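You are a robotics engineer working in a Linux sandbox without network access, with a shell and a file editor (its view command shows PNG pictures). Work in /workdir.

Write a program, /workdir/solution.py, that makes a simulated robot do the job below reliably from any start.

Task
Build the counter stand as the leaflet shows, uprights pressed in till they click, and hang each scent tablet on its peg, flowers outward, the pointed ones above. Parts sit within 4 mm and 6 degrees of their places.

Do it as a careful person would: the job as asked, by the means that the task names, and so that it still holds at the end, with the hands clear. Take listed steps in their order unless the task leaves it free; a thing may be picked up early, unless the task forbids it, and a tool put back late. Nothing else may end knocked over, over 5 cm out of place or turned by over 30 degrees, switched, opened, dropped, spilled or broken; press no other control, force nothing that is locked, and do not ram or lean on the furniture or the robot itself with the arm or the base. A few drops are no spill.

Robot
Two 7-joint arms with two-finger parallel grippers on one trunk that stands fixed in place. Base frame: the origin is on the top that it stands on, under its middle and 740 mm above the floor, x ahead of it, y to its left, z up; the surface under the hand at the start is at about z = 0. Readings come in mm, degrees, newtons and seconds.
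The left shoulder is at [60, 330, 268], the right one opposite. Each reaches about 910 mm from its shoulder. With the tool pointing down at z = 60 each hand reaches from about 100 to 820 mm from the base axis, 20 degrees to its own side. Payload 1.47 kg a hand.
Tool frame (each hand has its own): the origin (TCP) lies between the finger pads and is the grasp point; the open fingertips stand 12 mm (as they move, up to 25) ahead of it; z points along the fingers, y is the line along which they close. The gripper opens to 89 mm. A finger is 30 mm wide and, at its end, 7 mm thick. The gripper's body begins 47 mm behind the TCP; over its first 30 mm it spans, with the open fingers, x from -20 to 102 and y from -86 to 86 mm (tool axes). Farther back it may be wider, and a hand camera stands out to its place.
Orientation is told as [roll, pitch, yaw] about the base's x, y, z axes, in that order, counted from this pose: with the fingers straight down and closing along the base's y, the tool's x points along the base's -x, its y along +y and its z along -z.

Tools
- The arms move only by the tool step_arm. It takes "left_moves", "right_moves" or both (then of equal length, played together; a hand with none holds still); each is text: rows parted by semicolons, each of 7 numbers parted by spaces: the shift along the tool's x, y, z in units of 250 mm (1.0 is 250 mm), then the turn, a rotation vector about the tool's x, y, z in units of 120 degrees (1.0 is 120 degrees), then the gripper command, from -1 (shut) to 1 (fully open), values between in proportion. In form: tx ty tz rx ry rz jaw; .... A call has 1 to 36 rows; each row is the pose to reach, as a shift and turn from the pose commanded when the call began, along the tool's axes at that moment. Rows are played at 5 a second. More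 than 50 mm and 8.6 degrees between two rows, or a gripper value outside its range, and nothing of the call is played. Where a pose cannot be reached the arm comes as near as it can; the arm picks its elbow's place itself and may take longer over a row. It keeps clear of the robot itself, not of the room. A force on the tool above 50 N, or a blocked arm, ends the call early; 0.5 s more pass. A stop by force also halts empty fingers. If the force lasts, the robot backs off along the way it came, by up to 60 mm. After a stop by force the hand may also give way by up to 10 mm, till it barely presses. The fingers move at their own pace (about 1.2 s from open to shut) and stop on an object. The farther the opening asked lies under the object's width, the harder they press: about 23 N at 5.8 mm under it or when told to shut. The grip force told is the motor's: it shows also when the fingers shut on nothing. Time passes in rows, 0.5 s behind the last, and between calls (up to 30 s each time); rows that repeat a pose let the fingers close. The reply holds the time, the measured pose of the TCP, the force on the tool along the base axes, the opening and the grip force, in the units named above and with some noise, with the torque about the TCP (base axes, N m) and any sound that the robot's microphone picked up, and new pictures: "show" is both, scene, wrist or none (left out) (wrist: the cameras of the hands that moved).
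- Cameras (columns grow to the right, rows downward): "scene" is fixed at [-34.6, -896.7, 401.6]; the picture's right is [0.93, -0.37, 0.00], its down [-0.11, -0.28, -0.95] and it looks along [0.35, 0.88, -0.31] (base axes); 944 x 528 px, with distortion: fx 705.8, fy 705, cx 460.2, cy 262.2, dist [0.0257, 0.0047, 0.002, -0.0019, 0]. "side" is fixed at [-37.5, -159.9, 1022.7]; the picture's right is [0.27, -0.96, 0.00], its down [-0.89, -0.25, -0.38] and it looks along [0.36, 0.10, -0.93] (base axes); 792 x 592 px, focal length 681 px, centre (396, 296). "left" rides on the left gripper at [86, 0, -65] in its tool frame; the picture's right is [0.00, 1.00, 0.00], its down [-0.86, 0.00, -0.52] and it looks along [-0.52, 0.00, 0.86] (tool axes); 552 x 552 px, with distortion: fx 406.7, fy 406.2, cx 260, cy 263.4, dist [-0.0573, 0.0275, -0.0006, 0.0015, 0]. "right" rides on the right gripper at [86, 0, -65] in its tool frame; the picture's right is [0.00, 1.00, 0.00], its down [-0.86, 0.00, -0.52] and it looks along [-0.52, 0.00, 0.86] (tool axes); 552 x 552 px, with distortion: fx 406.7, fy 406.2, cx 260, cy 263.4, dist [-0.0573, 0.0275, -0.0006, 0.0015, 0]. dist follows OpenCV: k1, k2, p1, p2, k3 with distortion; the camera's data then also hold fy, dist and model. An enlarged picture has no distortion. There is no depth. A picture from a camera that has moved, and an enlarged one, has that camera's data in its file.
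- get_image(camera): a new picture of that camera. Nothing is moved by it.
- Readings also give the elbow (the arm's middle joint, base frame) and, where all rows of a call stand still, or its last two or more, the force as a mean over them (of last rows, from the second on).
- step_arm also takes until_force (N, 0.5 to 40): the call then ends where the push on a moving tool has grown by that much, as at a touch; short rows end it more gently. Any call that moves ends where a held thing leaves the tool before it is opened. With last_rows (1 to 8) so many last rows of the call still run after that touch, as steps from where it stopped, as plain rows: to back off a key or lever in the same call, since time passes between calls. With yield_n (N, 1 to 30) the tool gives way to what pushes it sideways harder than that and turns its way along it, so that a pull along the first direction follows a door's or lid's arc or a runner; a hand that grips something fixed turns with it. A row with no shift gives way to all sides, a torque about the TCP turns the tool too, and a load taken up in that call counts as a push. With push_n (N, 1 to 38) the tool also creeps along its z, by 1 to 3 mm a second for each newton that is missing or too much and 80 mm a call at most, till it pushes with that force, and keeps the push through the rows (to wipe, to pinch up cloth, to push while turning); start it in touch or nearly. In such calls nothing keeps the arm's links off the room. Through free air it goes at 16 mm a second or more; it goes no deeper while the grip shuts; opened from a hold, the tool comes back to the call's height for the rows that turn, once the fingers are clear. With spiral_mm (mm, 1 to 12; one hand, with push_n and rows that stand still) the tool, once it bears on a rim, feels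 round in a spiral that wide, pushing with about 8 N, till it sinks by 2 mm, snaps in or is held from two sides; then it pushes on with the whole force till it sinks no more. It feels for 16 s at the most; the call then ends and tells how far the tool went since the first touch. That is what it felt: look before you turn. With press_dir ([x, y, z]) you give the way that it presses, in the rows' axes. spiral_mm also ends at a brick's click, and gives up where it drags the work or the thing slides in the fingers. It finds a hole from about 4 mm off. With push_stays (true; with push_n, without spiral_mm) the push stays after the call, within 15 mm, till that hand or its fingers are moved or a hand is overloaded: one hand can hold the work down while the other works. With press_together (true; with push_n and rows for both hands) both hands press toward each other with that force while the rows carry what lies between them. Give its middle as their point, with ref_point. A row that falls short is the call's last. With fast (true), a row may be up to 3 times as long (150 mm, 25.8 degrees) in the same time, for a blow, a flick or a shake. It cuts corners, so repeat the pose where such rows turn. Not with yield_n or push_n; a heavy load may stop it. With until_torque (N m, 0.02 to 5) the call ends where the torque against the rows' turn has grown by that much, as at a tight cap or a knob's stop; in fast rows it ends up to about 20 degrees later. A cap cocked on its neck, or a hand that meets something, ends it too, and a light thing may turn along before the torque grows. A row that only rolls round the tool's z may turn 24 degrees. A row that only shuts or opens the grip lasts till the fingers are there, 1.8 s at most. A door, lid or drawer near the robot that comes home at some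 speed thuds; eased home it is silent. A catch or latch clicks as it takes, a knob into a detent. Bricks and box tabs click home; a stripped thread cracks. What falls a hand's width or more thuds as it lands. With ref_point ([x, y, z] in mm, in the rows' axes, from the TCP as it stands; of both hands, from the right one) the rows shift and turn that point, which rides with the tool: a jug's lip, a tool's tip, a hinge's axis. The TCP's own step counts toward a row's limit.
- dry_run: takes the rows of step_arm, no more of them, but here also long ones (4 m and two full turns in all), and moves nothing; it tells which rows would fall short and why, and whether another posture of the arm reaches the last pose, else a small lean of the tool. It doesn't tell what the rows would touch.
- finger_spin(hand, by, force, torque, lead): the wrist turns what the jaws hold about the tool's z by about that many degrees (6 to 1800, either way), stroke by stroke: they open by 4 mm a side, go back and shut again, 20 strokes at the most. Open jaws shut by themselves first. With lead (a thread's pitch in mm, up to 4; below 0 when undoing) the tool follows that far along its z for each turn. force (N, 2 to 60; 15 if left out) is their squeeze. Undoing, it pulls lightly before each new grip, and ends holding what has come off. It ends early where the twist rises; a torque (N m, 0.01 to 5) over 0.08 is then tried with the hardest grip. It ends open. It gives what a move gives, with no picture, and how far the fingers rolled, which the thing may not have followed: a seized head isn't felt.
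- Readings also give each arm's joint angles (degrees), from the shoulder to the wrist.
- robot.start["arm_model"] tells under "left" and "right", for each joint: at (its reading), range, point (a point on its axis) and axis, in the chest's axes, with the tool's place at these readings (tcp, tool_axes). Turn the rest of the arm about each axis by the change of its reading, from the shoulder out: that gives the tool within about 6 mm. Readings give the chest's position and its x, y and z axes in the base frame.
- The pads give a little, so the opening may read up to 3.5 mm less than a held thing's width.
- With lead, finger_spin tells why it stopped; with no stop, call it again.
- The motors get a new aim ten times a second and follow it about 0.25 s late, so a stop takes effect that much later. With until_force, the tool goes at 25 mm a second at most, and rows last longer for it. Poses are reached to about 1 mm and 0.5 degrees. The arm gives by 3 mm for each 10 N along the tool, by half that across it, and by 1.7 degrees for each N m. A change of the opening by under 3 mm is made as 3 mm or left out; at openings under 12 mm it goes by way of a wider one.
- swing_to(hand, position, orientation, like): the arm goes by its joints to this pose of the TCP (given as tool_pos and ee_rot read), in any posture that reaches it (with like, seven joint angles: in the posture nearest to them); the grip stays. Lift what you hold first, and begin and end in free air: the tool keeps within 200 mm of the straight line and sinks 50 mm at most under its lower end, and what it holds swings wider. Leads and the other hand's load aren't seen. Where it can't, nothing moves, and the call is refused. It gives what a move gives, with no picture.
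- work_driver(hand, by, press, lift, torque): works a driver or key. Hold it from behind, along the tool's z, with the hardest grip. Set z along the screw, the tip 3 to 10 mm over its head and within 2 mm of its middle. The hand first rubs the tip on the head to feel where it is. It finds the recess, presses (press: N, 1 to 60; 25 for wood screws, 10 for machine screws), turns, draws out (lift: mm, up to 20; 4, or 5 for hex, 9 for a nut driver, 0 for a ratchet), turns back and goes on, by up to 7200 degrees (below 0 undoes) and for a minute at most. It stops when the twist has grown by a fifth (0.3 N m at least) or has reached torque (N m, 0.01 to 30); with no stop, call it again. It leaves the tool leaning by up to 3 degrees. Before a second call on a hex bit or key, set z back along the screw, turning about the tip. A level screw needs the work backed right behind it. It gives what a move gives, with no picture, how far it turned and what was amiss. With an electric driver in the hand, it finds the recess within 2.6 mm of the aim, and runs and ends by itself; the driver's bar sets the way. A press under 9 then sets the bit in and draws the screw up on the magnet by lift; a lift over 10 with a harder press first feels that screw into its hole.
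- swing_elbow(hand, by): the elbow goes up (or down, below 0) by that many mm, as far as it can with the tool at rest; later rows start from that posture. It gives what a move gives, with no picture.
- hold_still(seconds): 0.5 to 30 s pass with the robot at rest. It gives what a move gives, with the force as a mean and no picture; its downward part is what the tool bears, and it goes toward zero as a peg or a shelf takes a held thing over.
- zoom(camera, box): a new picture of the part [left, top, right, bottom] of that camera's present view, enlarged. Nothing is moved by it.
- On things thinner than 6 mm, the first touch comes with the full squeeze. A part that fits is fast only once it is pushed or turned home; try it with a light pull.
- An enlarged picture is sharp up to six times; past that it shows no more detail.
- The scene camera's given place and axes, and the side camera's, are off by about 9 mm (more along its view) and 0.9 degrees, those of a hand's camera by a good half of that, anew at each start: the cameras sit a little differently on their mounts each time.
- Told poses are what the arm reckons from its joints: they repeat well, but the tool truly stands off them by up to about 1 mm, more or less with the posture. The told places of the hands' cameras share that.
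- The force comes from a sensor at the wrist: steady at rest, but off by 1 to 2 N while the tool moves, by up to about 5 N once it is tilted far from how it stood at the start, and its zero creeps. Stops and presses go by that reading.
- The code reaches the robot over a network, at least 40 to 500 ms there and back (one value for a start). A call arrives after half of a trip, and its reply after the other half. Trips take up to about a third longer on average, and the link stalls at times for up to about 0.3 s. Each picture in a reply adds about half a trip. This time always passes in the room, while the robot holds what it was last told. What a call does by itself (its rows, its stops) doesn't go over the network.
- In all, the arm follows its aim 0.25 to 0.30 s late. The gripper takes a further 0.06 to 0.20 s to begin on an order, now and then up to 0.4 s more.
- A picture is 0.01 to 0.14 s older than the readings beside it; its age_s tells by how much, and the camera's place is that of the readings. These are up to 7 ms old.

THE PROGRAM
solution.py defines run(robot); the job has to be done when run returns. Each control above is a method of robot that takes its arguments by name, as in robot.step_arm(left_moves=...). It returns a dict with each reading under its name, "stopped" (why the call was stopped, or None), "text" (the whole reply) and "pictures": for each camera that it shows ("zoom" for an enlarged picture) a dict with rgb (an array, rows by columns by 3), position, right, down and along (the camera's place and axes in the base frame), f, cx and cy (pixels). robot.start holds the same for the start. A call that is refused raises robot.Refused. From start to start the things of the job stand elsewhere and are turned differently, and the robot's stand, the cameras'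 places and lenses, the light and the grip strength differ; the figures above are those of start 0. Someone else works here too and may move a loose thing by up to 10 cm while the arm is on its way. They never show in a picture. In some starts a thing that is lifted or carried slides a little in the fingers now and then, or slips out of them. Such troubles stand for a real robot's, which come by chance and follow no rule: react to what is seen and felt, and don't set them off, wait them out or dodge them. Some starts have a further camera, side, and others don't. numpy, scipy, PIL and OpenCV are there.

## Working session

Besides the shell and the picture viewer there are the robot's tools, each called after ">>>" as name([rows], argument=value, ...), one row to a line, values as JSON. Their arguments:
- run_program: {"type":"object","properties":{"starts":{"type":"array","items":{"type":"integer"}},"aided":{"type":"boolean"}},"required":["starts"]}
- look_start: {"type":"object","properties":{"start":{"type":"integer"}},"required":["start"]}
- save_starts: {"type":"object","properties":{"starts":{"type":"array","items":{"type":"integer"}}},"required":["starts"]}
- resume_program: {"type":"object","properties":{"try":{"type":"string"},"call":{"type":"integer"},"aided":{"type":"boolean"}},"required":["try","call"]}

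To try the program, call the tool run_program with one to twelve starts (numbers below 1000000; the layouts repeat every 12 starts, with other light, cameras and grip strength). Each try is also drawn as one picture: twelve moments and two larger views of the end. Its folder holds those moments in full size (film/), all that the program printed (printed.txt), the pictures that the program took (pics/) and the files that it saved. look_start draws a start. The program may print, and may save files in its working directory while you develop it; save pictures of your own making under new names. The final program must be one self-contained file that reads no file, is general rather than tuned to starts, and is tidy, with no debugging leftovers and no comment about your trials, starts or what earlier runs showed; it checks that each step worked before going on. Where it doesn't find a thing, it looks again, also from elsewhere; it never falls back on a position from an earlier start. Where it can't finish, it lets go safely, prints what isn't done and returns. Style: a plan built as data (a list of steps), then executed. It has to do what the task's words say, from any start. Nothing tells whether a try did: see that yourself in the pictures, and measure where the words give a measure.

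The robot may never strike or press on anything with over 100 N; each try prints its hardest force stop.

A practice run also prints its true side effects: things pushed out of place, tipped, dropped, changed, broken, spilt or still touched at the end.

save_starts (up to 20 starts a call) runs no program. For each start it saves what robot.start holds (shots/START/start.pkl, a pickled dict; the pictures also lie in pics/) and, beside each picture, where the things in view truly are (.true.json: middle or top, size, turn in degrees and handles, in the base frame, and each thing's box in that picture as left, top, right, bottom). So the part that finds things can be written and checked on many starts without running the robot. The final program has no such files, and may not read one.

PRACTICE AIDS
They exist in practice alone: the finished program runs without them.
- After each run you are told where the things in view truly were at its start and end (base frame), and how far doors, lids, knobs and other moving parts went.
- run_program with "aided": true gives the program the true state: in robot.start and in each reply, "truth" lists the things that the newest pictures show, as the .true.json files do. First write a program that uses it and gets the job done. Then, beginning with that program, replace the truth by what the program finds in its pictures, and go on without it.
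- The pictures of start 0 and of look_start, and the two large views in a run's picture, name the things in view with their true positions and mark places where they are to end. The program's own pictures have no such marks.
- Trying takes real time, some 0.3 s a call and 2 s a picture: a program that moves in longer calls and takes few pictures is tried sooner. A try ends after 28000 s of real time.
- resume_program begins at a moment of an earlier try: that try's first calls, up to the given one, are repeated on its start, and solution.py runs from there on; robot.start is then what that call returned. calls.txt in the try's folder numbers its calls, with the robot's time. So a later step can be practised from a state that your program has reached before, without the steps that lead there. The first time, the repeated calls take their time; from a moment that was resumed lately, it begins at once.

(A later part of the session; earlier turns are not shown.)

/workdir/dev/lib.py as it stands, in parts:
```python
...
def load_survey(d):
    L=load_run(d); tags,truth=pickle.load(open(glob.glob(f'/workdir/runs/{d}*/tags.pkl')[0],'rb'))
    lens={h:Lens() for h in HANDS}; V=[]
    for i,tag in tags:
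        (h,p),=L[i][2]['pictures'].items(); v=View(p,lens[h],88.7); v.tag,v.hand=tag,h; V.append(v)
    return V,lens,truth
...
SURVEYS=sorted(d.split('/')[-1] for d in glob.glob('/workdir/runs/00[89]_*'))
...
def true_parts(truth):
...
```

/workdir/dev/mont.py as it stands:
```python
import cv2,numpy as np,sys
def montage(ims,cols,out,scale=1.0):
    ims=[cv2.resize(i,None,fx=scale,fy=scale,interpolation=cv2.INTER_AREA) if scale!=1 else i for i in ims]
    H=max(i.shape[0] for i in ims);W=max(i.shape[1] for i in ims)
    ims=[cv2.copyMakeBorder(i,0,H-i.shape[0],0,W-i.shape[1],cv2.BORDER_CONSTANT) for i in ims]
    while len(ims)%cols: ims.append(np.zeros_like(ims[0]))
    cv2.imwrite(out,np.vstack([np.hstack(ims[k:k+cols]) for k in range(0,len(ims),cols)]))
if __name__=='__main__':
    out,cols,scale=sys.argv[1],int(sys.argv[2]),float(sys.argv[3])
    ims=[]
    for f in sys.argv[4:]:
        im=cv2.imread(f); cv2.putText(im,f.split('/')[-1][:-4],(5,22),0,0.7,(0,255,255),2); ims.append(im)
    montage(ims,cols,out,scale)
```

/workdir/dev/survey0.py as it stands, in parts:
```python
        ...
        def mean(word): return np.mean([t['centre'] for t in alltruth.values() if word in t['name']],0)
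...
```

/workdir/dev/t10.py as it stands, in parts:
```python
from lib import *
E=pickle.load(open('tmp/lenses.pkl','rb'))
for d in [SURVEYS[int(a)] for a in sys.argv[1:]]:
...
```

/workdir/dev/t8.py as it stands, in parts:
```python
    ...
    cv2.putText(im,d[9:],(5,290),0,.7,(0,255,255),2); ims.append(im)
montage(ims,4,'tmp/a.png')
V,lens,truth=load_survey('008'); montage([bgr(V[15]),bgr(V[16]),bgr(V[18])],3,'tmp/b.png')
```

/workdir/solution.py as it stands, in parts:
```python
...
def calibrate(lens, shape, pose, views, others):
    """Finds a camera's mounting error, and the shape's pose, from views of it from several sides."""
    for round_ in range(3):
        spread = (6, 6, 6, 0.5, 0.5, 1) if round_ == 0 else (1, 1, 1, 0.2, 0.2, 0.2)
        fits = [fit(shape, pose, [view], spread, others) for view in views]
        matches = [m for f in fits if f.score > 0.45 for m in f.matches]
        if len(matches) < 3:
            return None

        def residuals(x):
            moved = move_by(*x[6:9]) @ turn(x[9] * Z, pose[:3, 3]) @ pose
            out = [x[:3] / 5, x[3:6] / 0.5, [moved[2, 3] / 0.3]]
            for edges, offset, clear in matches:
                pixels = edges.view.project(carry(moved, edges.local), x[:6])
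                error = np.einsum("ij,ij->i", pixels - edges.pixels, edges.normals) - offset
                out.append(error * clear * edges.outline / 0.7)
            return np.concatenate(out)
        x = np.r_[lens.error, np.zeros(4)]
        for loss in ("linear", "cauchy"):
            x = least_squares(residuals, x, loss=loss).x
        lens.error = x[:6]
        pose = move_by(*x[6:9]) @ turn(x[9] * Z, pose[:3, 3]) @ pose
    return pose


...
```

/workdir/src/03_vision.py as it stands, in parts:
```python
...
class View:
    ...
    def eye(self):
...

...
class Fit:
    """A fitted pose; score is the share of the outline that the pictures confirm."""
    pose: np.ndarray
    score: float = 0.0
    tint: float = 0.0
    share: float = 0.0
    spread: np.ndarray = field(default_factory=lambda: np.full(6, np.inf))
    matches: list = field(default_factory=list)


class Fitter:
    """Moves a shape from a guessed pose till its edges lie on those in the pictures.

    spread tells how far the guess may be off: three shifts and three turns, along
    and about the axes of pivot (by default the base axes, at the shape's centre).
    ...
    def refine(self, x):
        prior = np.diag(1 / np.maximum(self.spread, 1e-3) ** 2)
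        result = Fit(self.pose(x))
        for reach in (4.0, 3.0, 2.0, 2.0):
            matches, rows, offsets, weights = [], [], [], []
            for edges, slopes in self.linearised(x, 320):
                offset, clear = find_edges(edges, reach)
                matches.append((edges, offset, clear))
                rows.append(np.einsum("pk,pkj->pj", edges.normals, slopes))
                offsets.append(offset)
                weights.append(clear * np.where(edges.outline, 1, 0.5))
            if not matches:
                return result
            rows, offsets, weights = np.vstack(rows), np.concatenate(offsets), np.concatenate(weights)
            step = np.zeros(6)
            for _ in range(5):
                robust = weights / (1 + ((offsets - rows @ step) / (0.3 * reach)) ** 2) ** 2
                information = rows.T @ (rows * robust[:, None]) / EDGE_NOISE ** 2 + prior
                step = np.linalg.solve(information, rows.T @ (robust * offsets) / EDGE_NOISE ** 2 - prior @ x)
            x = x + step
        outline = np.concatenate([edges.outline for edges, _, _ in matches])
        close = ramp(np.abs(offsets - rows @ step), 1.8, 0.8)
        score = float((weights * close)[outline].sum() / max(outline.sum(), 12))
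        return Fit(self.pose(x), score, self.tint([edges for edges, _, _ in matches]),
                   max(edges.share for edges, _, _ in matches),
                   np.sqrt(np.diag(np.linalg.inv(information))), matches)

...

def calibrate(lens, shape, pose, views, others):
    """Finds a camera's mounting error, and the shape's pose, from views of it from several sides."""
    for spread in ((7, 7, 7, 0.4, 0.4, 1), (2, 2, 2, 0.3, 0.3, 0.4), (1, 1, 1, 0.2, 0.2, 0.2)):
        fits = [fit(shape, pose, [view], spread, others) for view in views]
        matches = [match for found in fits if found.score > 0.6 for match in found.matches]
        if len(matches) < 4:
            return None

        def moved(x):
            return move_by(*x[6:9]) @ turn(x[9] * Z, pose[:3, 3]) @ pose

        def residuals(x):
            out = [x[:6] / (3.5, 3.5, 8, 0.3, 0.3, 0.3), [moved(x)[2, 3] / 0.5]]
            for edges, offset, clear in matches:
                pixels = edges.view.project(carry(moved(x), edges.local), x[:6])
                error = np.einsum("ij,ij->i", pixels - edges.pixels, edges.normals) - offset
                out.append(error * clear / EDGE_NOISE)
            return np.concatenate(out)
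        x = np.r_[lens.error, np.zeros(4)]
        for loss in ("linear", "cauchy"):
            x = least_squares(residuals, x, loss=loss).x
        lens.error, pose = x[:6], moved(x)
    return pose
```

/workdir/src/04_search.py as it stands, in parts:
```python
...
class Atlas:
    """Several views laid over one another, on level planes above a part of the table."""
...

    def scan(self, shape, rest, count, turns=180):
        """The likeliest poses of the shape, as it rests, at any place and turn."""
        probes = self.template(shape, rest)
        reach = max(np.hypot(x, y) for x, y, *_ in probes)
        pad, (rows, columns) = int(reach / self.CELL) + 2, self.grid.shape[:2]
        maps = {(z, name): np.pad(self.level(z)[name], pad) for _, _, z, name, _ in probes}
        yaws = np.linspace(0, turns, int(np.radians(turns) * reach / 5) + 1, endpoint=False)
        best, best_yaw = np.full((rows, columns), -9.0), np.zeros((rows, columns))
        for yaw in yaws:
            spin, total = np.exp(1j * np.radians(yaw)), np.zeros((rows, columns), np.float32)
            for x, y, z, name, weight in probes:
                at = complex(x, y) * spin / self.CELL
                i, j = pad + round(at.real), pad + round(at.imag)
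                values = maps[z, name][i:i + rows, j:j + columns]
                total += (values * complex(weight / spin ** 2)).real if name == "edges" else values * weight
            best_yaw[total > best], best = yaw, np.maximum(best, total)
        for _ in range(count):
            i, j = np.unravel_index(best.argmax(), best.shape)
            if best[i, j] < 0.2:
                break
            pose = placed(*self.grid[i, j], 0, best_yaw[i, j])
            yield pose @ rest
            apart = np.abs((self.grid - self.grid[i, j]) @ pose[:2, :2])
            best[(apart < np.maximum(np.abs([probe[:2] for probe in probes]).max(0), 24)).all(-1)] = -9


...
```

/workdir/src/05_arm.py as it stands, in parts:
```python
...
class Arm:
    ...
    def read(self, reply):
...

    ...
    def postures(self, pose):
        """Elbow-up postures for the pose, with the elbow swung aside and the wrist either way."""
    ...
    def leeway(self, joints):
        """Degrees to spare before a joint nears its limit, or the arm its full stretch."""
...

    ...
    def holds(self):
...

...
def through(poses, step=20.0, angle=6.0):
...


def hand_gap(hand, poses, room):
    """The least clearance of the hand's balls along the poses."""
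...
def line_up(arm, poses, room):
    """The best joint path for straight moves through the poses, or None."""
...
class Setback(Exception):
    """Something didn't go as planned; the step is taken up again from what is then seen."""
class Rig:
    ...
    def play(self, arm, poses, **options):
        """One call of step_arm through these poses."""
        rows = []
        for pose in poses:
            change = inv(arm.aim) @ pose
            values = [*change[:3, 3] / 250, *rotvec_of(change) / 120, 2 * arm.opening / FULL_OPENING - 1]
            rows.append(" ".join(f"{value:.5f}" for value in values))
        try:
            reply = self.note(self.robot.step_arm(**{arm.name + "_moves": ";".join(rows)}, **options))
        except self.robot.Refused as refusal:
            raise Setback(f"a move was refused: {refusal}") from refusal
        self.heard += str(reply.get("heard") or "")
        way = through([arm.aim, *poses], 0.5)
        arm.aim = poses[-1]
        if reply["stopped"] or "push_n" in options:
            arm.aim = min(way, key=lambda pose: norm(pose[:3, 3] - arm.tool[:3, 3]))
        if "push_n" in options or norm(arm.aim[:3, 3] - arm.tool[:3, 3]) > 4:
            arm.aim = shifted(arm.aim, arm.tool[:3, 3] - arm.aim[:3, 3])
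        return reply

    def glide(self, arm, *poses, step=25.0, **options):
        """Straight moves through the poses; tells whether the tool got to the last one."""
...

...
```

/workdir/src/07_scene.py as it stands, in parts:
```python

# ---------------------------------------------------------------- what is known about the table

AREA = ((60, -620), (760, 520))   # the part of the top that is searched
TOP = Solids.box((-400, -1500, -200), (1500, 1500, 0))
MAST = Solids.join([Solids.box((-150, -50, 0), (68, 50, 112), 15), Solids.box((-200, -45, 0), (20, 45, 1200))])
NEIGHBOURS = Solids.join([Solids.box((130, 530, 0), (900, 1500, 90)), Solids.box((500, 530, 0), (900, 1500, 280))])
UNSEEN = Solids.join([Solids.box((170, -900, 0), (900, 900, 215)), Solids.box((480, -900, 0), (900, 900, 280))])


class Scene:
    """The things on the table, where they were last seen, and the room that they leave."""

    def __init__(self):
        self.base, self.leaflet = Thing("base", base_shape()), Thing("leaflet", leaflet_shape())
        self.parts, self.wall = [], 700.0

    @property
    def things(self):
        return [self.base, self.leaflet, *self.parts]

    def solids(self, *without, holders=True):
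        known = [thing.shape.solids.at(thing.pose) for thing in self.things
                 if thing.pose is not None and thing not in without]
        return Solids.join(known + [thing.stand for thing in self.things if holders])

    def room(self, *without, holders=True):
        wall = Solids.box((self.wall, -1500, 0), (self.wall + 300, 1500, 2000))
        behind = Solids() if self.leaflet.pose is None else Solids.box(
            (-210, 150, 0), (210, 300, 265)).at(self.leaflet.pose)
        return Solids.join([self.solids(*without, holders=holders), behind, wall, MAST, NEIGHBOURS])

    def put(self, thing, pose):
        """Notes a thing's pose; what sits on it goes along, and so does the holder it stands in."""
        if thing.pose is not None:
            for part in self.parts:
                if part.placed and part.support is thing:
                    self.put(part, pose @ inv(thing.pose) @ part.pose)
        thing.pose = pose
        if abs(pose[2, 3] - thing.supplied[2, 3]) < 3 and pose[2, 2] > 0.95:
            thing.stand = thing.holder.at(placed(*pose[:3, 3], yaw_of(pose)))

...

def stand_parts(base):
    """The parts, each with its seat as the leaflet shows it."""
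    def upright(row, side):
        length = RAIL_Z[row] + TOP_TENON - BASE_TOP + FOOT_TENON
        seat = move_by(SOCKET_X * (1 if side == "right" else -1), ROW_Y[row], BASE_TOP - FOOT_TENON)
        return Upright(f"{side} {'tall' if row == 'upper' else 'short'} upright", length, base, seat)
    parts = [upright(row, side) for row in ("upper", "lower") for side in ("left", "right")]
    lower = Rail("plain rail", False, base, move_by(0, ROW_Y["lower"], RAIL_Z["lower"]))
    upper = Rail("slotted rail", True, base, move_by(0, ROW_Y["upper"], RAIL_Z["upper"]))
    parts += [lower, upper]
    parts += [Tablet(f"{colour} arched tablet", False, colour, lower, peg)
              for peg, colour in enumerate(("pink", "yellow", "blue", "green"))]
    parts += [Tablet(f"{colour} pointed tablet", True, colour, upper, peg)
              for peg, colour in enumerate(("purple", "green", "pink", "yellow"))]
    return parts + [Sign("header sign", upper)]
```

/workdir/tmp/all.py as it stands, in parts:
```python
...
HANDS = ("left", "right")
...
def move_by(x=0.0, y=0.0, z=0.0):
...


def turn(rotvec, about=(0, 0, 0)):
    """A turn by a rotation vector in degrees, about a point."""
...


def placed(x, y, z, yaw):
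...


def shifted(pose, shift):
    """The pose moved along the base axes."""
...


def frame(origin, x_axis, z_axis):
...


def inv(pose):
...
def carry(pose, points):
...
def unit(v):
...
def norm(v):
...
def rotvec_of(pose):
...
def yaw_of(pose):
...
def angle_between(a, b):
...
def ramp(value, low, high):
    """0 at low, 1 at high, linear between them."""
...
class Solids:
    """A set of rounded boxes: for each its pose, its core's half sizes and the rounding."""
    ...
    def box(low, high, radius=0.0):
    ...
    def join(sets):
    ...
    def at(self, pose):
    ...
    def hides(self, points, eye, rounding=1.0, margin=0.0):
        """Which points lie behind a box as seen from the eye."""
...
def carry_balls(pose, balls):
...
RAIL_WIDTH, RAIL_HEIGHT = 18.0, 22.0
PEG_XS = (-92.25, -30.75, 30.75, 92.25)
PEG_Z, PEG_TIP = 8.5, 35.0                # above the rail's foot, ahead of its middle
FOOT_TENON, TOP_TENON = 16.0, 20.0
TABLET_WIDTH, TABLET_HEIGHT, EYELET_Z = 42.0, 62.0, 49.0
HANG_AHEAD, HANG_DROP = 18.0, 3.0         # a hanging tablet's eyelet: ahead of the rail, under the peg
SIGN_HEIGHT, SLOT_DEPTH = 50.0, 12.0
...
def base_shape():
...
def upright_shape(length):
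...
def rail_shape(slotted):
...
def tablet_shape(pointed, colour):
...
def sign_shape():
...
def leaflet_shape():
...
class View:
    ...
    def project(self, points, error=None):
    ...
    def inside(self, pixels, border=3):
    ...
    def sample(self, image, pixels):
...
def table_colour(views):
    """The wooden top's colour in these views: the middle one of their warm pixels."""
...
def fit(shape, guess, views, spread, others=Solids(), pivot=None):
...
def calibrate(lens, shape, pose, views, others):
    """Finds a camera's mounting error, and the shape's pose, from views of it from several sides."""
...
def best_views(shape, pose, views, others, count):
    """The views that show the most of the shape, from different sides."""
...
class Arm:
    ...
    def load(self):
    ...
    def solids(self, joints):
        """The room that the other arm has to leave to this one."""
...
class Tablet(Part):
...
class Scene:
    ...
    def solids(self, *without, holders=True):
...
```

```bash
cd /workdir; cat > dev/t14.py <<'EOF'
from lib import *
L=pickle.load(open('tmp/lenses.pkl','rb')) if 0 else None
tiles=[];rows=[]
for d in SURVEYS[:12:2]:
    V,lens,truth=load_survey(d); P=true_parts(truth)
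    g=[q for n,_,q in P if n=='base'][0]
    for h in HANDS:
        lens[h].table=table_colour([v for v in V if v.hand==h and v.tag=='survey'])
    calibrate(lens['right'],base_shape(),g,[v for v in V if v.hand=='right' and v.tag=='calib'],Solids())
    row=[]
    for n,sh,q in P[:8:2]+P[7:8]:
        others=Solids.join([s.solids.at(p) for m,s,p in P if p is not q]+[Tablet.holder.at(q)])
        for v in [v for v in V if v.tag=='tablet'][:2]:
            f=fit(sh,q,[v],(2,2,.7,1,.5,2),others)
            facing=unit(carry(inv(f.pose),v.eye)-sh.centre)[1]
            gx,gz=np.meshgrid(np.arange(-23,23,.5),np.arange(64,0,-.5))
            pts=np.dstack([gx,np.full(gx.shape,5*np.sign(facing)),gz])
            im=v.sample(v.rgb,v.project(carry(f.pose,pts))).astype(np.uint8)[...,::-1].copy()
            cv2.putText(im,'%.2f'%facing,(0,12),0,.4,(0,0,0))
            row.append(im)
    rows.append(np.hstack(row+[np.zeros_like(row[0])]*(10-len(row))))
cv2.imwrite('tmp/a.png',np.vstack(rows))
EOF
python3 dev/t14.py
```

```text
(no output)
```

View /workdir/tmp/a.png

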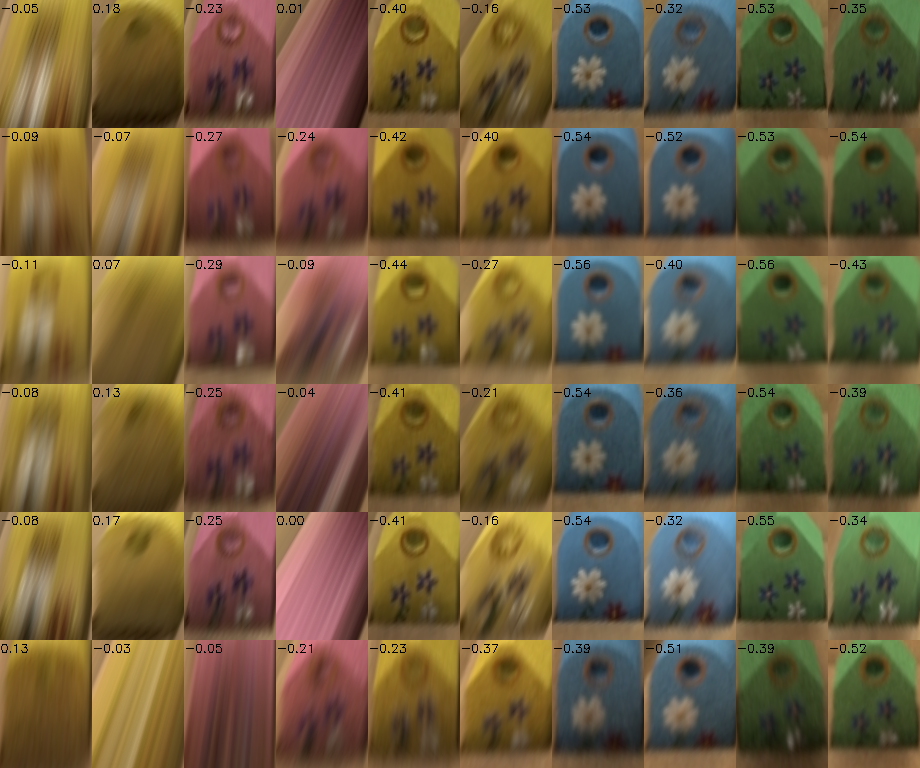

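```bash
cd /workdir; cat > dev/t15.py <<'EOF'
from lib import *
out=[];L={}
for d in SURVEYS:
    V,lens,truth=load_survey(d); P=true_parts(truth)
    g=[q for n,_,q in P if n=='base'][0]
    for h in HANDS:
        lens[h].table=table_colour([v for v in V if v.hand==h and v.tag=='survey'])
        calibrate(lens[h],base_shape(),g,[v for v in V if v.hand==h and v.tag=='calib'],Solids())
    L[d]={h:lens[h].error for h in HANDS}
    for n,sh,q in P[:8]:
        others=Solids.join([s.solids.at(p) for m,s,p in P if p is not q]+[Tablet.holder.at(q)])
        vs=best_views(sh,q,V,others,3)
        f=fit(sh,q,vs,(2,2,.7,1,.5,2),others)
        for v in V:
            facing=unit(carry(inv(f.pose),v.eye)-sh.centre)[1]
            spots=np.array([(x,5*np.sign(facing),z) for x in np.arange(-15,15.1,1.5) for z in np.arange(12,39,1.5)])
            w=carry(f.pose,spots); px=v.project(w)
            seen=v.inside(px)&~others.hides(w,v.eye,margin=2)&~v.fingers.hides(w,v.eye,margin=2)
            scale=v.focal[0]/norm(v.eye-w[0])
            if seen.mean()<.6 or abs(facing)*scale<.15: continue
            c=np.log(v.sample(v.smooth,px[None])[0][seen]+8)
            A=np.c_[spots[seen][:,[0,2]],np.ones(seen.sum())]
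            r=c-A@np.linalg.lstsq(A,c,rcond=None)[0]
            out.append((facing,abs(facing)*scale,r.mean(1).std(),norm((r-r.mean(1,keepdims=True)).std(0)),n))
pickle.dump(L,open('tmp/errors.pkl','wb')); pickle.dump(out,open('tmp/fl.pkl','wb'))
for lo,hi in((.15,.25),(.25,.4),(.4,2)):
  for side in(-1,1):
    a=np.array([o[2:4] for o in out if o[0]*side>0 and lo<=o[1]<hi])
    if len(a): print(lo,side,len(a),np.percentile(a,(0,5,25,50,75,95,100),axis=0).T.round(3)*1000)
for n in set(o[4] for o in out):
    a=np.array([o[2:4] for o in out if o[0]<0 and .25<=o[1] and o[4]==n]); print(n,len(a),(np.percentile(a,(0,50),axis=0).T*1000).ravel())
EOF
time python3 dev/t15.py
```

```text
0.15 -1 126 [[ 55.  70.  92. 109. 122. 143. 213.]
 [ 33.  44.  63.  76.  93. 123. 158.]]
0.15 1 65 [[ 19.  21.  27.  36.  45. 104. 175.]
 [  7.  11.  15.  20.  30.  77. 108.]]
0.25 -1 104 [[ 76.  99. 116. 129. 140. 171. 200.]
 [ 52.  66.  86. 102. 136. 161. 204.]]
0.25 1 31 [[ 24.  28.  34.  38.  87. 135. 147.]
 [ 11.  14.  19.  33.  46.  97. 104.]]
0.4 -1 93 [[ 83. 109. 128. 147. 163. 181. 206.]
 [ 70. 100. 112. 135. 174. 213. 296.]]
0.4 1 1 [[55. 55. 55. 55. 55. 55. 55.]
 [55. 55. 55. 55. 55. 55. 55.]]
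purple pointed 2 [141.32 145.18  61.01  65.58]
blue arched 54 [109.51 152.61 108.27 152.18]
pink pointed 15 [ 96.75 129.32  51.68  75.07]
pink arched 27 [116.23 148.76  85.86 104.09]
yellow pointed 40 [ 82.63 116.97 114.29 155.18]
green pointed 43 [ 75.97 120.57  61.56 106.56]
yellow arched 3 [156.25 171.24 172.37 203.65]
green arched 13 [137.43 171.29  84.79  94.28]
real	1m29.204s
user	2m40.684s
sys	0m0.620s
```

```bash
cd /workdir; python3 - <<'EOF'
import re
def sub(path, old, new, count=1):
    s=open(path).read(); assert old in s, (path, old[:60]); open(path,'w').write(s.replace(old,new,count))

# vision: a fit's quality
sub('src/03_vision.py','''    matches: list = field(default_factory=list)

''','''    matches: list = field(default_factory=list)

    @property
    def quality(self):
        return self.score * float(ramp(self.tint, 0.1, 0.45))

''')
sub('src/03_vision.py','''    spread: np.ndarray = field(default_factory=lambda: np.full(6, np.inf))
''','')
sub('src/03_vision.py','''                   max(edges.share for edges, _, _ in matches),
                   np.sqrt(np.diag(np.linalg.inv(information))), matches)''','''                   max(edges.share for edges, _, _ in matches), matches)''')
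sub('src/03_vision.py','''def calibrate(lens, shape, pose, views, others):
    """Finds a camera's mounting error, and the shape's pose, from views of it from several sides."""
    for spread in ((7, 7, 7, 0.4, 0.4, 1), ''','''UNCALIBRATED = (8, 8, 8, 0.5, 0.5, 2)


def calibrate(lens, shape, pose, views, others):
    """Finds a camera's mounting error, and the shape's pose, from views of it from several sides."""
    for spread in (UNCALIBRATED, ''')
sub('src/03_vision.py','if len(matches) < 4:','if len(matches) < 3:')
# search: half a turn
sub('src/04_search.py','''    def scan(self, shape, rest, count, turns=180):
        """The likeliest poses of the shape, as it rests, at any place and turn."""''','''    def scan(self, shape, rest, count):
        """The likeliest poses of the shape, as it rests, with its front on the robot's side."""''')
sub('src/04_search.py','yaws = np.linspace(0, turns, int(np.radians(turns) * reach / 5) + 1, endpoint=False)','yaws = np.linspace(0, -180, int(np.pi * reach / 5) + 1, endpoint=False)')
# arm
sub('src/05_arm.py','''        way = through([arm.aim, *poses], 0.5)
        arm.aim = poses[-1]
        if reply["stopped"] or "push_n" in options:
            arm.aim = min(way, key=lambda pose: norm(pose[:3, 3] - arm.tool[:3, 3]))
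        if "push_n" in options or norm(arm.aim[:3, 3] - arm.tool[:3, 3]) > 4:
            arm.aim = shifted(arm.aim, arm.tool[:3, 3] - arm.aim[:3, 3])
        return reply''','''        way = through([arm.aim, *poses], 0.5) if reply["stopped"] else poses[-1:]
        arm.aim = min(way, key=lambda pose: norm(pose[:3, 3] - arm.tool[:3, 3]))
        if {"push_n", "yield_n"} & set(options) or norm(arm.aim[:3, 3] - arm.tool[:3, 3]) > 4:
            arm.aim = arm.tool
        return reply''')
EOF
cat > src/06_parts.py <<'EOF'


# ---------------------------------------------------------------- the parts and how they are handled

@dataclass(eq=False)
class Grasp:
    """The tool's pose in a part's axes, the part's width there, and how open the fingers come."""
    tool: np.ndarray
    width: float
    opening: float
    cost: float


def grasps_at(point, closing, approach, width, opening, cost):
    """The two grasps with the TCP at a point, with the camera on one side or on the other."""
    return [Grasp(frame(point, side * np.cross(closing, approach), approach), width, opening, cost)
            for side in (1, -1)]


def slanted(direction, about, angle):
    return carry(turn(angle * np.asarray(about, float)), direction)


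def stands(pose):
    return pose[2, 2] > 0.95


class Thing:
    """Something on the table: its shape, and its pose when that is known."""
    holder = Solids()                 # what it stands in when it is as supplied
    supplied = np.eye(4)              # how it then stands
    rests = ()                        # the other ways in which it can rest on the table
    turns = (np.eye(4),)              # the turns that leave it looking the same
    play = (6, 6, 0.7, 0.2, 0.2, 2)   # how far it may be from where it was last seen

    def __init__(self, name, shape):
        self.name, self.shape = name, shape
        self.pose, self.stand, self.placed = None, Solids(), False

    def centre(self, pose):
        return carry(pose, self.shape.centre)

    def in_holder(self, pose):
        return stands(pose) and abs(pose[2, 3] - self.supplied[2, 3]) < 3

    def both_ways(self, pose):
        """The poses that a search doesn't tell from this one."""
        return [pose, turn(180 * Z, self.centre(pose)) @ pose]

    def oriented(self, pose, views, others):
        """The pose, turned round if something other than its edges shows that it should be."""
        return pose

    def miss(self, pose, goal):
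        """How far a pose is from a goal, in mm and degrees."""
        angle = min(norm(rotvec_of(inv(goal @ spin) @ pose)) for spin in self.turns)
        return np.array([norm(self.centre(pose) - self.centre(goal)), angle])


class Part(Thing):
    """A part of the stand, with its seat in the axes of the thing that carries it."""
    way_in = ()                       # offsets from the seat: free air, the entry, the end
    release = 6.0                     # how much wider the fingers go to let it go
    slack = (1, 1, 5, 1, 1, 1)        # how far it may be from its seat once it is let go there
    tolerance = (3.0, 4.0)            # how near its seat it has to be seen: mm and degrees
    secure = True                     # false while it still has to click

    def __init__(self, name, shape, support, seat):
        super().__init__(name, shape)
        self.support, self.seat = support, seat

    @property
    def goal(self):
        return self.support.pose @ self.seat

    @staticmethod
    def short_of(arm, goal):
        """Where the held part is, in the axes of its goal."""
        return (inv(goal) @ arm.tool @ arm.grip)[:3, 3]

    @staticmethod
    def tool_at(arm, goal, offset):
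        return goal @ move_by(*offset) @ inv(arm.grip)

    @staticmethod
    def feel_for_hole(rig, arm, force, width):
        rig.play(arm, [arm.aim] * 3, push_n=force, spiral_mm=width, press_dir=(-arm.aim[2, :3]).tolist())


class Upright(Part):
    holder = Solids.box((-30, -30, -8), (30, 30, FOOT_TENON - 0.5))
    supplied = move_by(0, 0, 8)
    rests = (move_by(0, 0, 8) @ turn(90 * Y),)
    turns = tuple(turn(angle * Z) for angle in range(0, 360, 6))
    play = (5, 5, 0.7, 1, 1, 0)
    way_in = (55 * Z, (FOOT_TENON + 5) * Z, 0 * Z)
    release = 14.0
    slack = (1.5, 1.5, 3, 1, 1, 0)
    secure = False

    def __init__(self, name, length, support, seat):
        super().__init__(name, upright_shape(length), support, seat)
        self.grasps = grasps_at((0, 0, length - 43), X, -Z, 16, 34, 0)[:1]

    def insert(self, rig, arm, goal):
        """Lowers the tenon into its socket and presses on till it clicks."""
        rig.heard = ""
        rig.glide(arm, self.tool_at(arm, goal, -4 * Z), step=2.0, until_force=6)
        if self.short_of(arm, goal)[2] > FOOT_TENON - 6:
            self.feel_for_hole(rig, arm, 10, 5)
        if self.short_of(arm, goal)[2] > 6:
            raise Setback("the tenon didn't go into its socket")
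        for force in (26, 36):
            if "snap" not in rig.heard:
                rig.glide(arm, shifted(arm.aim, -force * 0.6 * Z), step=1.0, until_force=force)
        rig.glide(arm, shifted(arm.aim, (arm.tool[2, 3] - arm.aim[2, 3] + 0.5) * Z))
        self.secure = "snap" in rig.heard


class Rail(Part):
    rests = (move_by(0, 11, 9) @ turn(90 * X) @ turn(180 * Z), move_by(0, 0, RAIL_HEIGHT) @ turn(180 * Y))
    play = (6, 6, 0.7, 0.2, 0.2, 1.5)
    way_in = (55 * Z, (TOP_TENON + 5) * Z, 0 * Z)
    release = 16.0
    slack = (1, 1, 7, 1, 2, 0.4)
    tolerance = (3.0, 1.5)

    def __init__(self, name, slotted, support, seat):
        super().__init__(name, rail_shape(slotted), support, seat)
        self.grasps = [grasp for tilt in (0, -15, 15) for grasp in grasps_at(
            (0, 0, 29 + abs(tilt) / 6), Y, slanted(-Z, Y, tilt), RAIL_WIDTH, 40, abs(tilt) / 5)]

    def insert(self, rig, arm, goal):
        """Lowers the rail over both tenons, giving way sideways, till it lies on the shoulders."""
        rig.glide(arm, self.tool_at(arm, goal, -3 * Z), step=2.0, until_force=10, yield_n=2)
        if self.short_of(arm, goal)[2] > TOP_TENON - 4.5:
            raise Setback("the rail didn't go over the tenons")


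class Tablet(Part):
    holder = Solids.box((-36, -28, -6), (36, 28, 9.5))
    supplied = move_by(0, 0, 6)
    rests = (np.eye(4), move_by(0, -31, 5) @ turn(-90 * X))
    play = (5, 5, 0.7, 1.5, 0.5, 5)
    way_in = (np.array([0, -52, HANG_DROP]), np.array([0, -27, HANG_DROP]), HANG_DROP * Z)
    release = 5.5
    slack = (1, 4, 1, 2, 2, 3)
    tolerance = (3.5, 5.5)
    FACE = np.array([(x, 0, z) for x in np.arange(-15, 16, 1.5) for z in np.arange(12, 39, 1.5)])

    def __init__(self, name, pointed, colour, support, peg):
        seat = move_by(PEG_XS[peg], -HANG_AHEAD, PEG_Z - HANG_DROP - EYELET_Z)
        super().__init__(name, tablet_shape(pointed, colour), support, seat)
        self.grasps = []
        for tilt in (15, 12, 18, 22, 6, 0, -12, -24):
            approach = slanted(-Z, X, tilt)
            pad = np.array([0, -5.5 if tilt > 0 else 0, 32])
            self.grasps += grasps_at(pad - 12 * approach, X, approach, TABLET_WIDTH, 53, abs(tilt - 15) / 6)

    def both_ways(self, pose):
        return [pose] if stands(pose) else super().both_ways(pose)

    def flowers(self, pose, views, others):
        """From -1 to 1: how clearly the pictures show a patterned front and a plain back."""
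        evidence, weight = 0.0, 0.5
        for view in views:
            toward = carry(inv(pose), view.eye) - self.shape.centre
            points = carry(pose, self.FACE + 5 * np.sign(toward[1]) * Y)
            pixels = view.project(points)
            seen = view.inside(pixels) & ~Solids.join([others, view.fingers]).hides(points, view.eye, margin=1.5)
            if seen.mean() > 0.4:
                colours = np.log(view.sample(view.smooth, pixels[None])[0, seen] + 8)
                plane = self.FACE[seen] + Y
                pattern = (colours - plane @ np.linalg.lstsq(plane, colours, rcond=None)[0]).std()
                worth = ramp(abs(toward[1]) * view.focal[0] / norm(toward) ** 2, 0.12, 0.6) * seen.mean()
                evidence -= worth * np.sign(toward[1]) * np.clip(2 * np.log(pattern / 0.08), -1, 1)
                weight += worth
        return evidence / weight

    def oriented(self, pose, views, others):
        return pose @ turn(180 * Z) if self.flowers(pose, views, others) < -0.2 else pose

    def insert(self, rig, arm, goal):
        """Slides the eyelet over the peg and lowers it on to it."""
        rig.glide(arm, self.tool_at(arm, goal, self.way_in[-1]), step=2.0, until_force=3.5)
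        if self.short_of(arm, goal)[1] < -3:
            raise Setback("the eyelet didn't go over the peg")
        rig.glide(arm, self.tool_at(arm, goal, 0.7 * Z), step=0.8, until_force=2)


class Sign(Part):
    holder = Solids.box((-72, -19, -6), (72, 19, 9.5))
    supplied = move_by(0, 0, 6)
    rests = (move_by(0, -25, 3) @ turn(-90 * X),)
    turns = (np.eye(4), turn(180 * Z))
    play = (6, 6, 0.7, 1.5, 0.2, 3)
    way_in = (45 * Z, (SLOT_DEPTH + 5) * Z, 0 * Z)
    release = 20.0
    slack = (1, 1.5, 4, 3, 2, 0.5)
    tolerance = (3.5, 6.0)

    def __init__(self, name, support):
        super().__init__(name, sign_shape(), support, move_by(0, 0, RAIL_HEIGHT - SLOT_DEPTH))
        self.grasps = [grasp for tilt in (0, 15, -15) for grasp in grasps_at(
            (0, 0, 46), Y, slanted(-Z, Y, tilt), 6, 30, abs(tilt) / 5)[:1]]

    def insert(self, rig, arm, goal):
        """Lowers the sign into the slot, feeling for it if it lands on the rim."""
        rig.glide(arm, self.tool_at(arm, goal, -3 * Z), step=1.5, until_force=6, yield_n=2)
        if self.short_of(arm, goal)[2] > SLOT_DEPTH / 2:
            self.feel_for_hole(rig, arm, 8, 3)
        if self.short_of(arm, goal)[2] > SLOT_DEPTH / 2:
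            raise Setback("the sign didn't go into the slot")
EOF
python3 - <<'EOF'
s=open('/workdir/src/07_scene.py').read()
tail=s[s.index('def stand_parts'):]
open('/workdir/src/07_scene.py','w').write('''

# ---------------------------------------------------------------- what is known about the table

AREA = ((60, -620), (760, 520))   # the part of the top that is searched
TOP = Solids.box((-400, -1500, -200), (1500, 1500, 0))
FIXTURES = Solids.join([
    Solids.box((-150, -50, 0), (68, 50, 112), 15), Solids.box((-200, -45, 0), (20, 45, 1200)),  # the mast
    Solids.box((715, -1500, 0), (1000, 1500, 2000)),                                            # the wall
    Solids.box((130, 530, 0), (900, 1500, 90)), Solids.box((500, 530, 0), (900, 1500, 280))])   # others' work
FALLEN_PLAY = (6, 6, 1.5, 3, 3, 5)
SURE = 0.5                        # the quality from which a fit counts


class Scene:
    """The things on the table, where they were last seen, and the room that they leave."""

    def __init__(self):
        self.base, self.leaflet = Thing("base", base_shape()), Thing("leaflet", leaflet_shape())
        self.parts = stand_parts(self.base)
        self.things = [self.base, self.leaflet, *self.parts]
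        self.surveyed = False

    def solids(self, *without, holders=True):
        known = [thing.shape.solids.at(thing.pose) for thing in self.things
                 if thing.pose is not None and thing not in without]
        return Solids.join(known + [thing.stand for thing in self.things if holders])

    def room(self, *without, holders=True):
        """All that is in the way; until the survey is done, also wherever unseen things may be."""
        solids = [self.solids(*without, holders=holders), FIXTURES]
        if self.leaflet.pose is None:
            solids.append(Solids.box((480, -900, 0), (900, 900, 280)))
        else:
            solids.append(Solids.box((-210, 150, 0), (210, 300, 265)).at(self.leaflet.pose))
        if not self.surveyed:
            heights = [2 * thing.shape.centre[2] for thing in self.parts if thing.pose is None]
            solids.append(Solids.box((170, -900, 0), (900, 900, max(heights, default=0) + 15)))
        return Solids.join(solids)

    def put(self, thing, pose):
        """Notes a thing's pose; what is mounted on it goes along, and so does its holder."""
        thing.pose = pose
        if thing.in_holder(pose) and not thing.placed:
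            thing.stand = thing.holder.at(placed(*pose[:3, 3], yaw_of(pose)))
        for part in self.parts:
            if part.placed and part.support is thing:
                self.put(part, part.goal)

    def hiding(self, thing, pose):
        """The solids that may hide a thing at this pose."""
        holder = thing.holder.at(pose) if thing.in_holder(pose) else Solids()
        return Solids.join([self.solids(thing, holders=False), holder])

    def refit(self, thing, pose, views, spread=None, also=Solids()):
        """Fits a thing near a pose, in the best of the views."""
        if spread is None:
            spread = thing.play if stands(pose) else FALLEN_PLAY
        others = Solids.join([self.hiding(thing, pose), also])
        pivot = placed(*thing.centre(pose), yaw_of(pose))
        found = fit(thing.shape, pose, best_views(thing.shape, pose, views, others, 3), spread, others, pivot)
        found.pose = thing.oriented(found.pose, views, others)
        return found

    def spot_base(self, views):
        """The base as the best single view shows it, for a camera that isn't calibrated yet."""
        base = self.base
        fits = [fit(base.shape, pose, [view], UNCALIBRATED)
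                for seed in Atlas(views, *AREA).scan(base.shape, base.supplied, 3)
                for pose in base.both_ways(seed) for view in views]
        best = max(fits, key=lambda found: found.quality * found.share, default=None)
        if best and best.quality * best.share > SURE:
            base.pose = placed(*best.pose[:2, 3], 0, yaw_of(best.pose))

    def find(self, things, views, area=AREA, fallen=True):
        """Searches the views for these things; returns those that it didn't find."""
        atlas = Atlas(views, *area)
        for thing in things:
            thing.pose = None
        for as_supplied in (True, False)[:1 + fallen]:
            missing = [thing for thing in things if thing.pose is None]
            sightings = [(thing.shape, self.refit(thing, pose, views))
                         for thing in {thing.shape: thing for thing in missing}.values()
                         for rest in ([thing.supplied] if as_supplied else thing.rests)
                         for seed in atlas.scan(thing.shape, rest, 5 if isinstance(thing, Upright) else 3)
                         for pose in thing.both_ways(seed)]
            for shape, found in sorted(sightings, key=lambda entry: -entry[1].quality):
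                thing = next((thing for thing in missing if thing.shape is shape and thing.pose is None), None)
                free = self.solids(holders=False).gap(carry_balls(found.pose, shape.balls)) > -2.5
                if thing and (free or thing is self.base) and found.quality > SURE:
                    self.put(thing, found.pose)
        for thing in (thing for thing in things if thing.pose is not None):
            again = self.refit(thing, thing.pose, views, np.minimum(thing.play, 1.5))
            if again.quality > SURE:
                self.put(thing, again.pose)
        return [thing for thing in things if thing.pose is None]


'''+tail)
EOF
cat > src/08_planning.py <<'EOF'


# ---------------------------------------------------------------- choosing grasps and ways

HOVER_HEIGHTS = (25, 65, 110)
LEAST_GAP = 1.0


@dataclass
class Way:
    """Straight moves of the tool that begin and end in free air, and the posture to begin in."""
    joints: np.ndarray
    poses: list
    part_pose: np.ndarray


def backed_off(part, grip, tool):
    """The tool's pose drawn back along the fingers till they are clear of the part."""
    balls = carry_balls(grip, part.shape.balls)
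    near = balls[np.abs(balls[:, 0]) < 16 + balls[:, 3] + 20]
    return tool @ move_by(0, 0, (near[:, 2] - near[:, 3]).min() - 35)


class Planner:
    """Finds ways for the arms that keep clear of what the scene holds."""

    def __init__(self, rig, scene):
        self.rig, self.scene = rig, scene

    def room(self, arm, *without):
        other = self.rig.other(arm)
        return Solids.join([self.scene.room(*without), TOP, other.solids(other.parked)])

    def nearest_posture(self, arm, poses, room):
        """The easiest posture with the tool at one of the poses, of which earlier ones are preferred."""
        hand, options = arm.hand(arm.width, arm.load), []
        for rank, pose in enumerate(poses):
            options += [(np.abs((joints - arm.joints) * (1, 1, 1, 1, 1, 1, 0.5)).sum() + 15 * rank
                         - 3 * min(arm.leeway(joints), 15), joints, pose) for joints in arm.postures(pose)]
        for _, joints, pose in sorted(options, key=lambda option: option[0]):
            if next(arm.gaps(joints, room, hand)) > 15:
                return joints, pose
        return None

    def reachable(self, arm, options, room):
        """Of (cost, poses, part's pose), the cheapest that the arm can follow, from as high as it can."""
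        for _, poses, part_pose in sorted(options, key=lambda option: option[0])[:14]:
            way = None
            for height in HOVER_HEIGHTS:
                whole = [shifted(poses[0], height * Z), *poses, shifted(poses[-1], height * Z)]
                path = line_up(arm, whole, room)
                if path is None or min(arm.gaps(path[::3], Solids(), arm.hand(50))) < 8:
                    break
                way = Way(path[0], whole, part_pose)
            if way:
                return way
        return None

    @staticmethod
    def turn_cost(arm, tool):
        """Prefers to have the camera on the arm's own side of the hand."""
        return angle_between(tool[:3, 0] * (1, 1, 0), (arm.shoulder - tool[:3, 3]) * (1, 1, 0)) / 45

    def way_to_take(self, arm, part, pose, grasp):
        """The way to a grasp of the part at this pose, and out again with it."""
        room, grip, options = self.room(arm, part), inv(grasp.tool), []
        with_part = Solids.join([room, part.shape.solids.at(pose)])
        seated = part.support.pose is not None and part.miss(pose, part.goal)[0] < 22
        for turned in (pose @ spin for spin in part.turns):
            tool = turned @ grasp.tool
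            near = backed_off(part, grip, tool)
            out = [shifted(tool, carry(part.goal, offset) - part.goal[:3, 3]) for offset in part.way_in[::-1]
                   ] if seated else [shifted(tool, 35 * Z)]
            gap = hand_gap(arm.hand(grasp.opening), [shifted(near, 60 * Z), near, tool], with_part)
            if gap > LEAST_GAP:
                options.append((self.turn_cost(arm, tool) - min(gap, 8), [near, tool, *out], turned))
        return self.reachable(arm, options, room)

    def way_to_leave(self, arm, part, grip, width, goal, way_in):
        """The way to bring a held part to a goal by these offsets, and to go from it."""
        room, options = self.room(arm, part), []
        with_part = Solids.join([room, part.shape.solids.at(goal)])
        for turned in (goal @ spin for spin in part.turns):
            poses = [shifted(turned @ inv(grip), goal[:3, :3] @ offset) for offset in way_in]
            away = backed_off(part, grip, poses[-1])
            gap = hand_gap(arm.hand(width + part.release), [shifted(away, 40 * Z), away, poses[-1]], with_part)
            if gap > 0:
                gap = min(gap + 1, hand_gap(arm.hand(width), poses, room),
                          hand_gap(carry_balls(grip, part.shape.balls), poses[:2], room) + 5)
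            if gap > LEAST_GAP:
                options.append((self.turn_cost(arm, poses[-1]) - min(gap, 8), [*poses, away], turned))
        return self.reachable(arm, options, room)

    def way_to_seat(self, arm, part, grip, width):
        return self.way_to_leave(arm, part, grip, width, part.goal, part.way_in)

    def grasps(self, part):
        """Each arm with each grasp, the likeliest first."""
        pairs = itertools.product(self.rig.arms, part.grasps)
        return sorted(pairs, key=lambda pair: pair[1].cost + (2 if pair[0].resting else 0)
                      + norm(pair[0].shoulder - part.pose[:3, 3]) / 150)

    def choose(self, part):
        """An arm, a grasp and the way to it: one that reaches the seat, or else a stopover."""
        seating = [(arm, grasp) for arm, grasp in self.grasps(part)]
        fits_seat = functools.cache(
            lambda arm, grasp: self.way_to_seat(arm, part, inv(grasp.tool), grasp.width) is not None)
        takes = []
        for arm, grasp in seating:
            way = self.way_to_take(arm, part, part.pose, grasp)
            if way and fits_seat(arm, grasp):
                return arm, grasp, way
            if way:
                takes.append((arm, grasp, way))
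        for arm, grasp, way in takes:
            if self.way_to_stopover(arm, part, inv(grasp.tool), grasp.width, fits_seat):
                return arm, grasp, way
        raise Setback("no grasp was found that leads to its place")

    def free_spots(self, arm, part):
        """Places on the table with plenty of room about them, the handiest for the arm first."""
        room, handy = self.scene.room(part), arm.shoulder * (1, 0.6, 0) + 300 * X
        radius = norm(part.shape.centre) + 10
        spots = [np.array([x, y, 0.0]) for x in range(180, 600, 30) for y in range(-390, 400, 30)]
        gaps = [room.gap(np.array([[*spot[:2], z, radius] for z in (20, 120)])) for spot in spots]
        chosen = []
        for spot, gap in sorted(zip(spots, gaps), key=lambda entry: norm(entry[0] - handy) - 8 * entry[1]):
            if gap > 10 and all(norm(spot - other) > 100 for other in chosen):
                chosen.append(spot)
        return chosen[:4]

    def way_to_stopover(self, arm, part, grip, width, fits_seat=None):
        """The way to set a held part down so that it can be taken anew and mounted."""
        for spot, rest, yaw in itertools.product(
                self.free_spots(arm, part), part.rests, (-90, -45, -135, 0, 180, 45, 135, 90)):
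            goal = placed(*spot, yaw) @ rest
            way = self.way_to_leave(arm, part, grip, width, goal, [goal[2, :3] * z for z in (50, 8, 0)])
            if way and (fits_seat is None or any(
                    fits_seat(other, grasp) and self.way_to_take(other, part, goal, grasp)
                    for other, grasp in self.grasps(part)[:12])):
                return way
        return None
EOF
```

```text
(no output)
```

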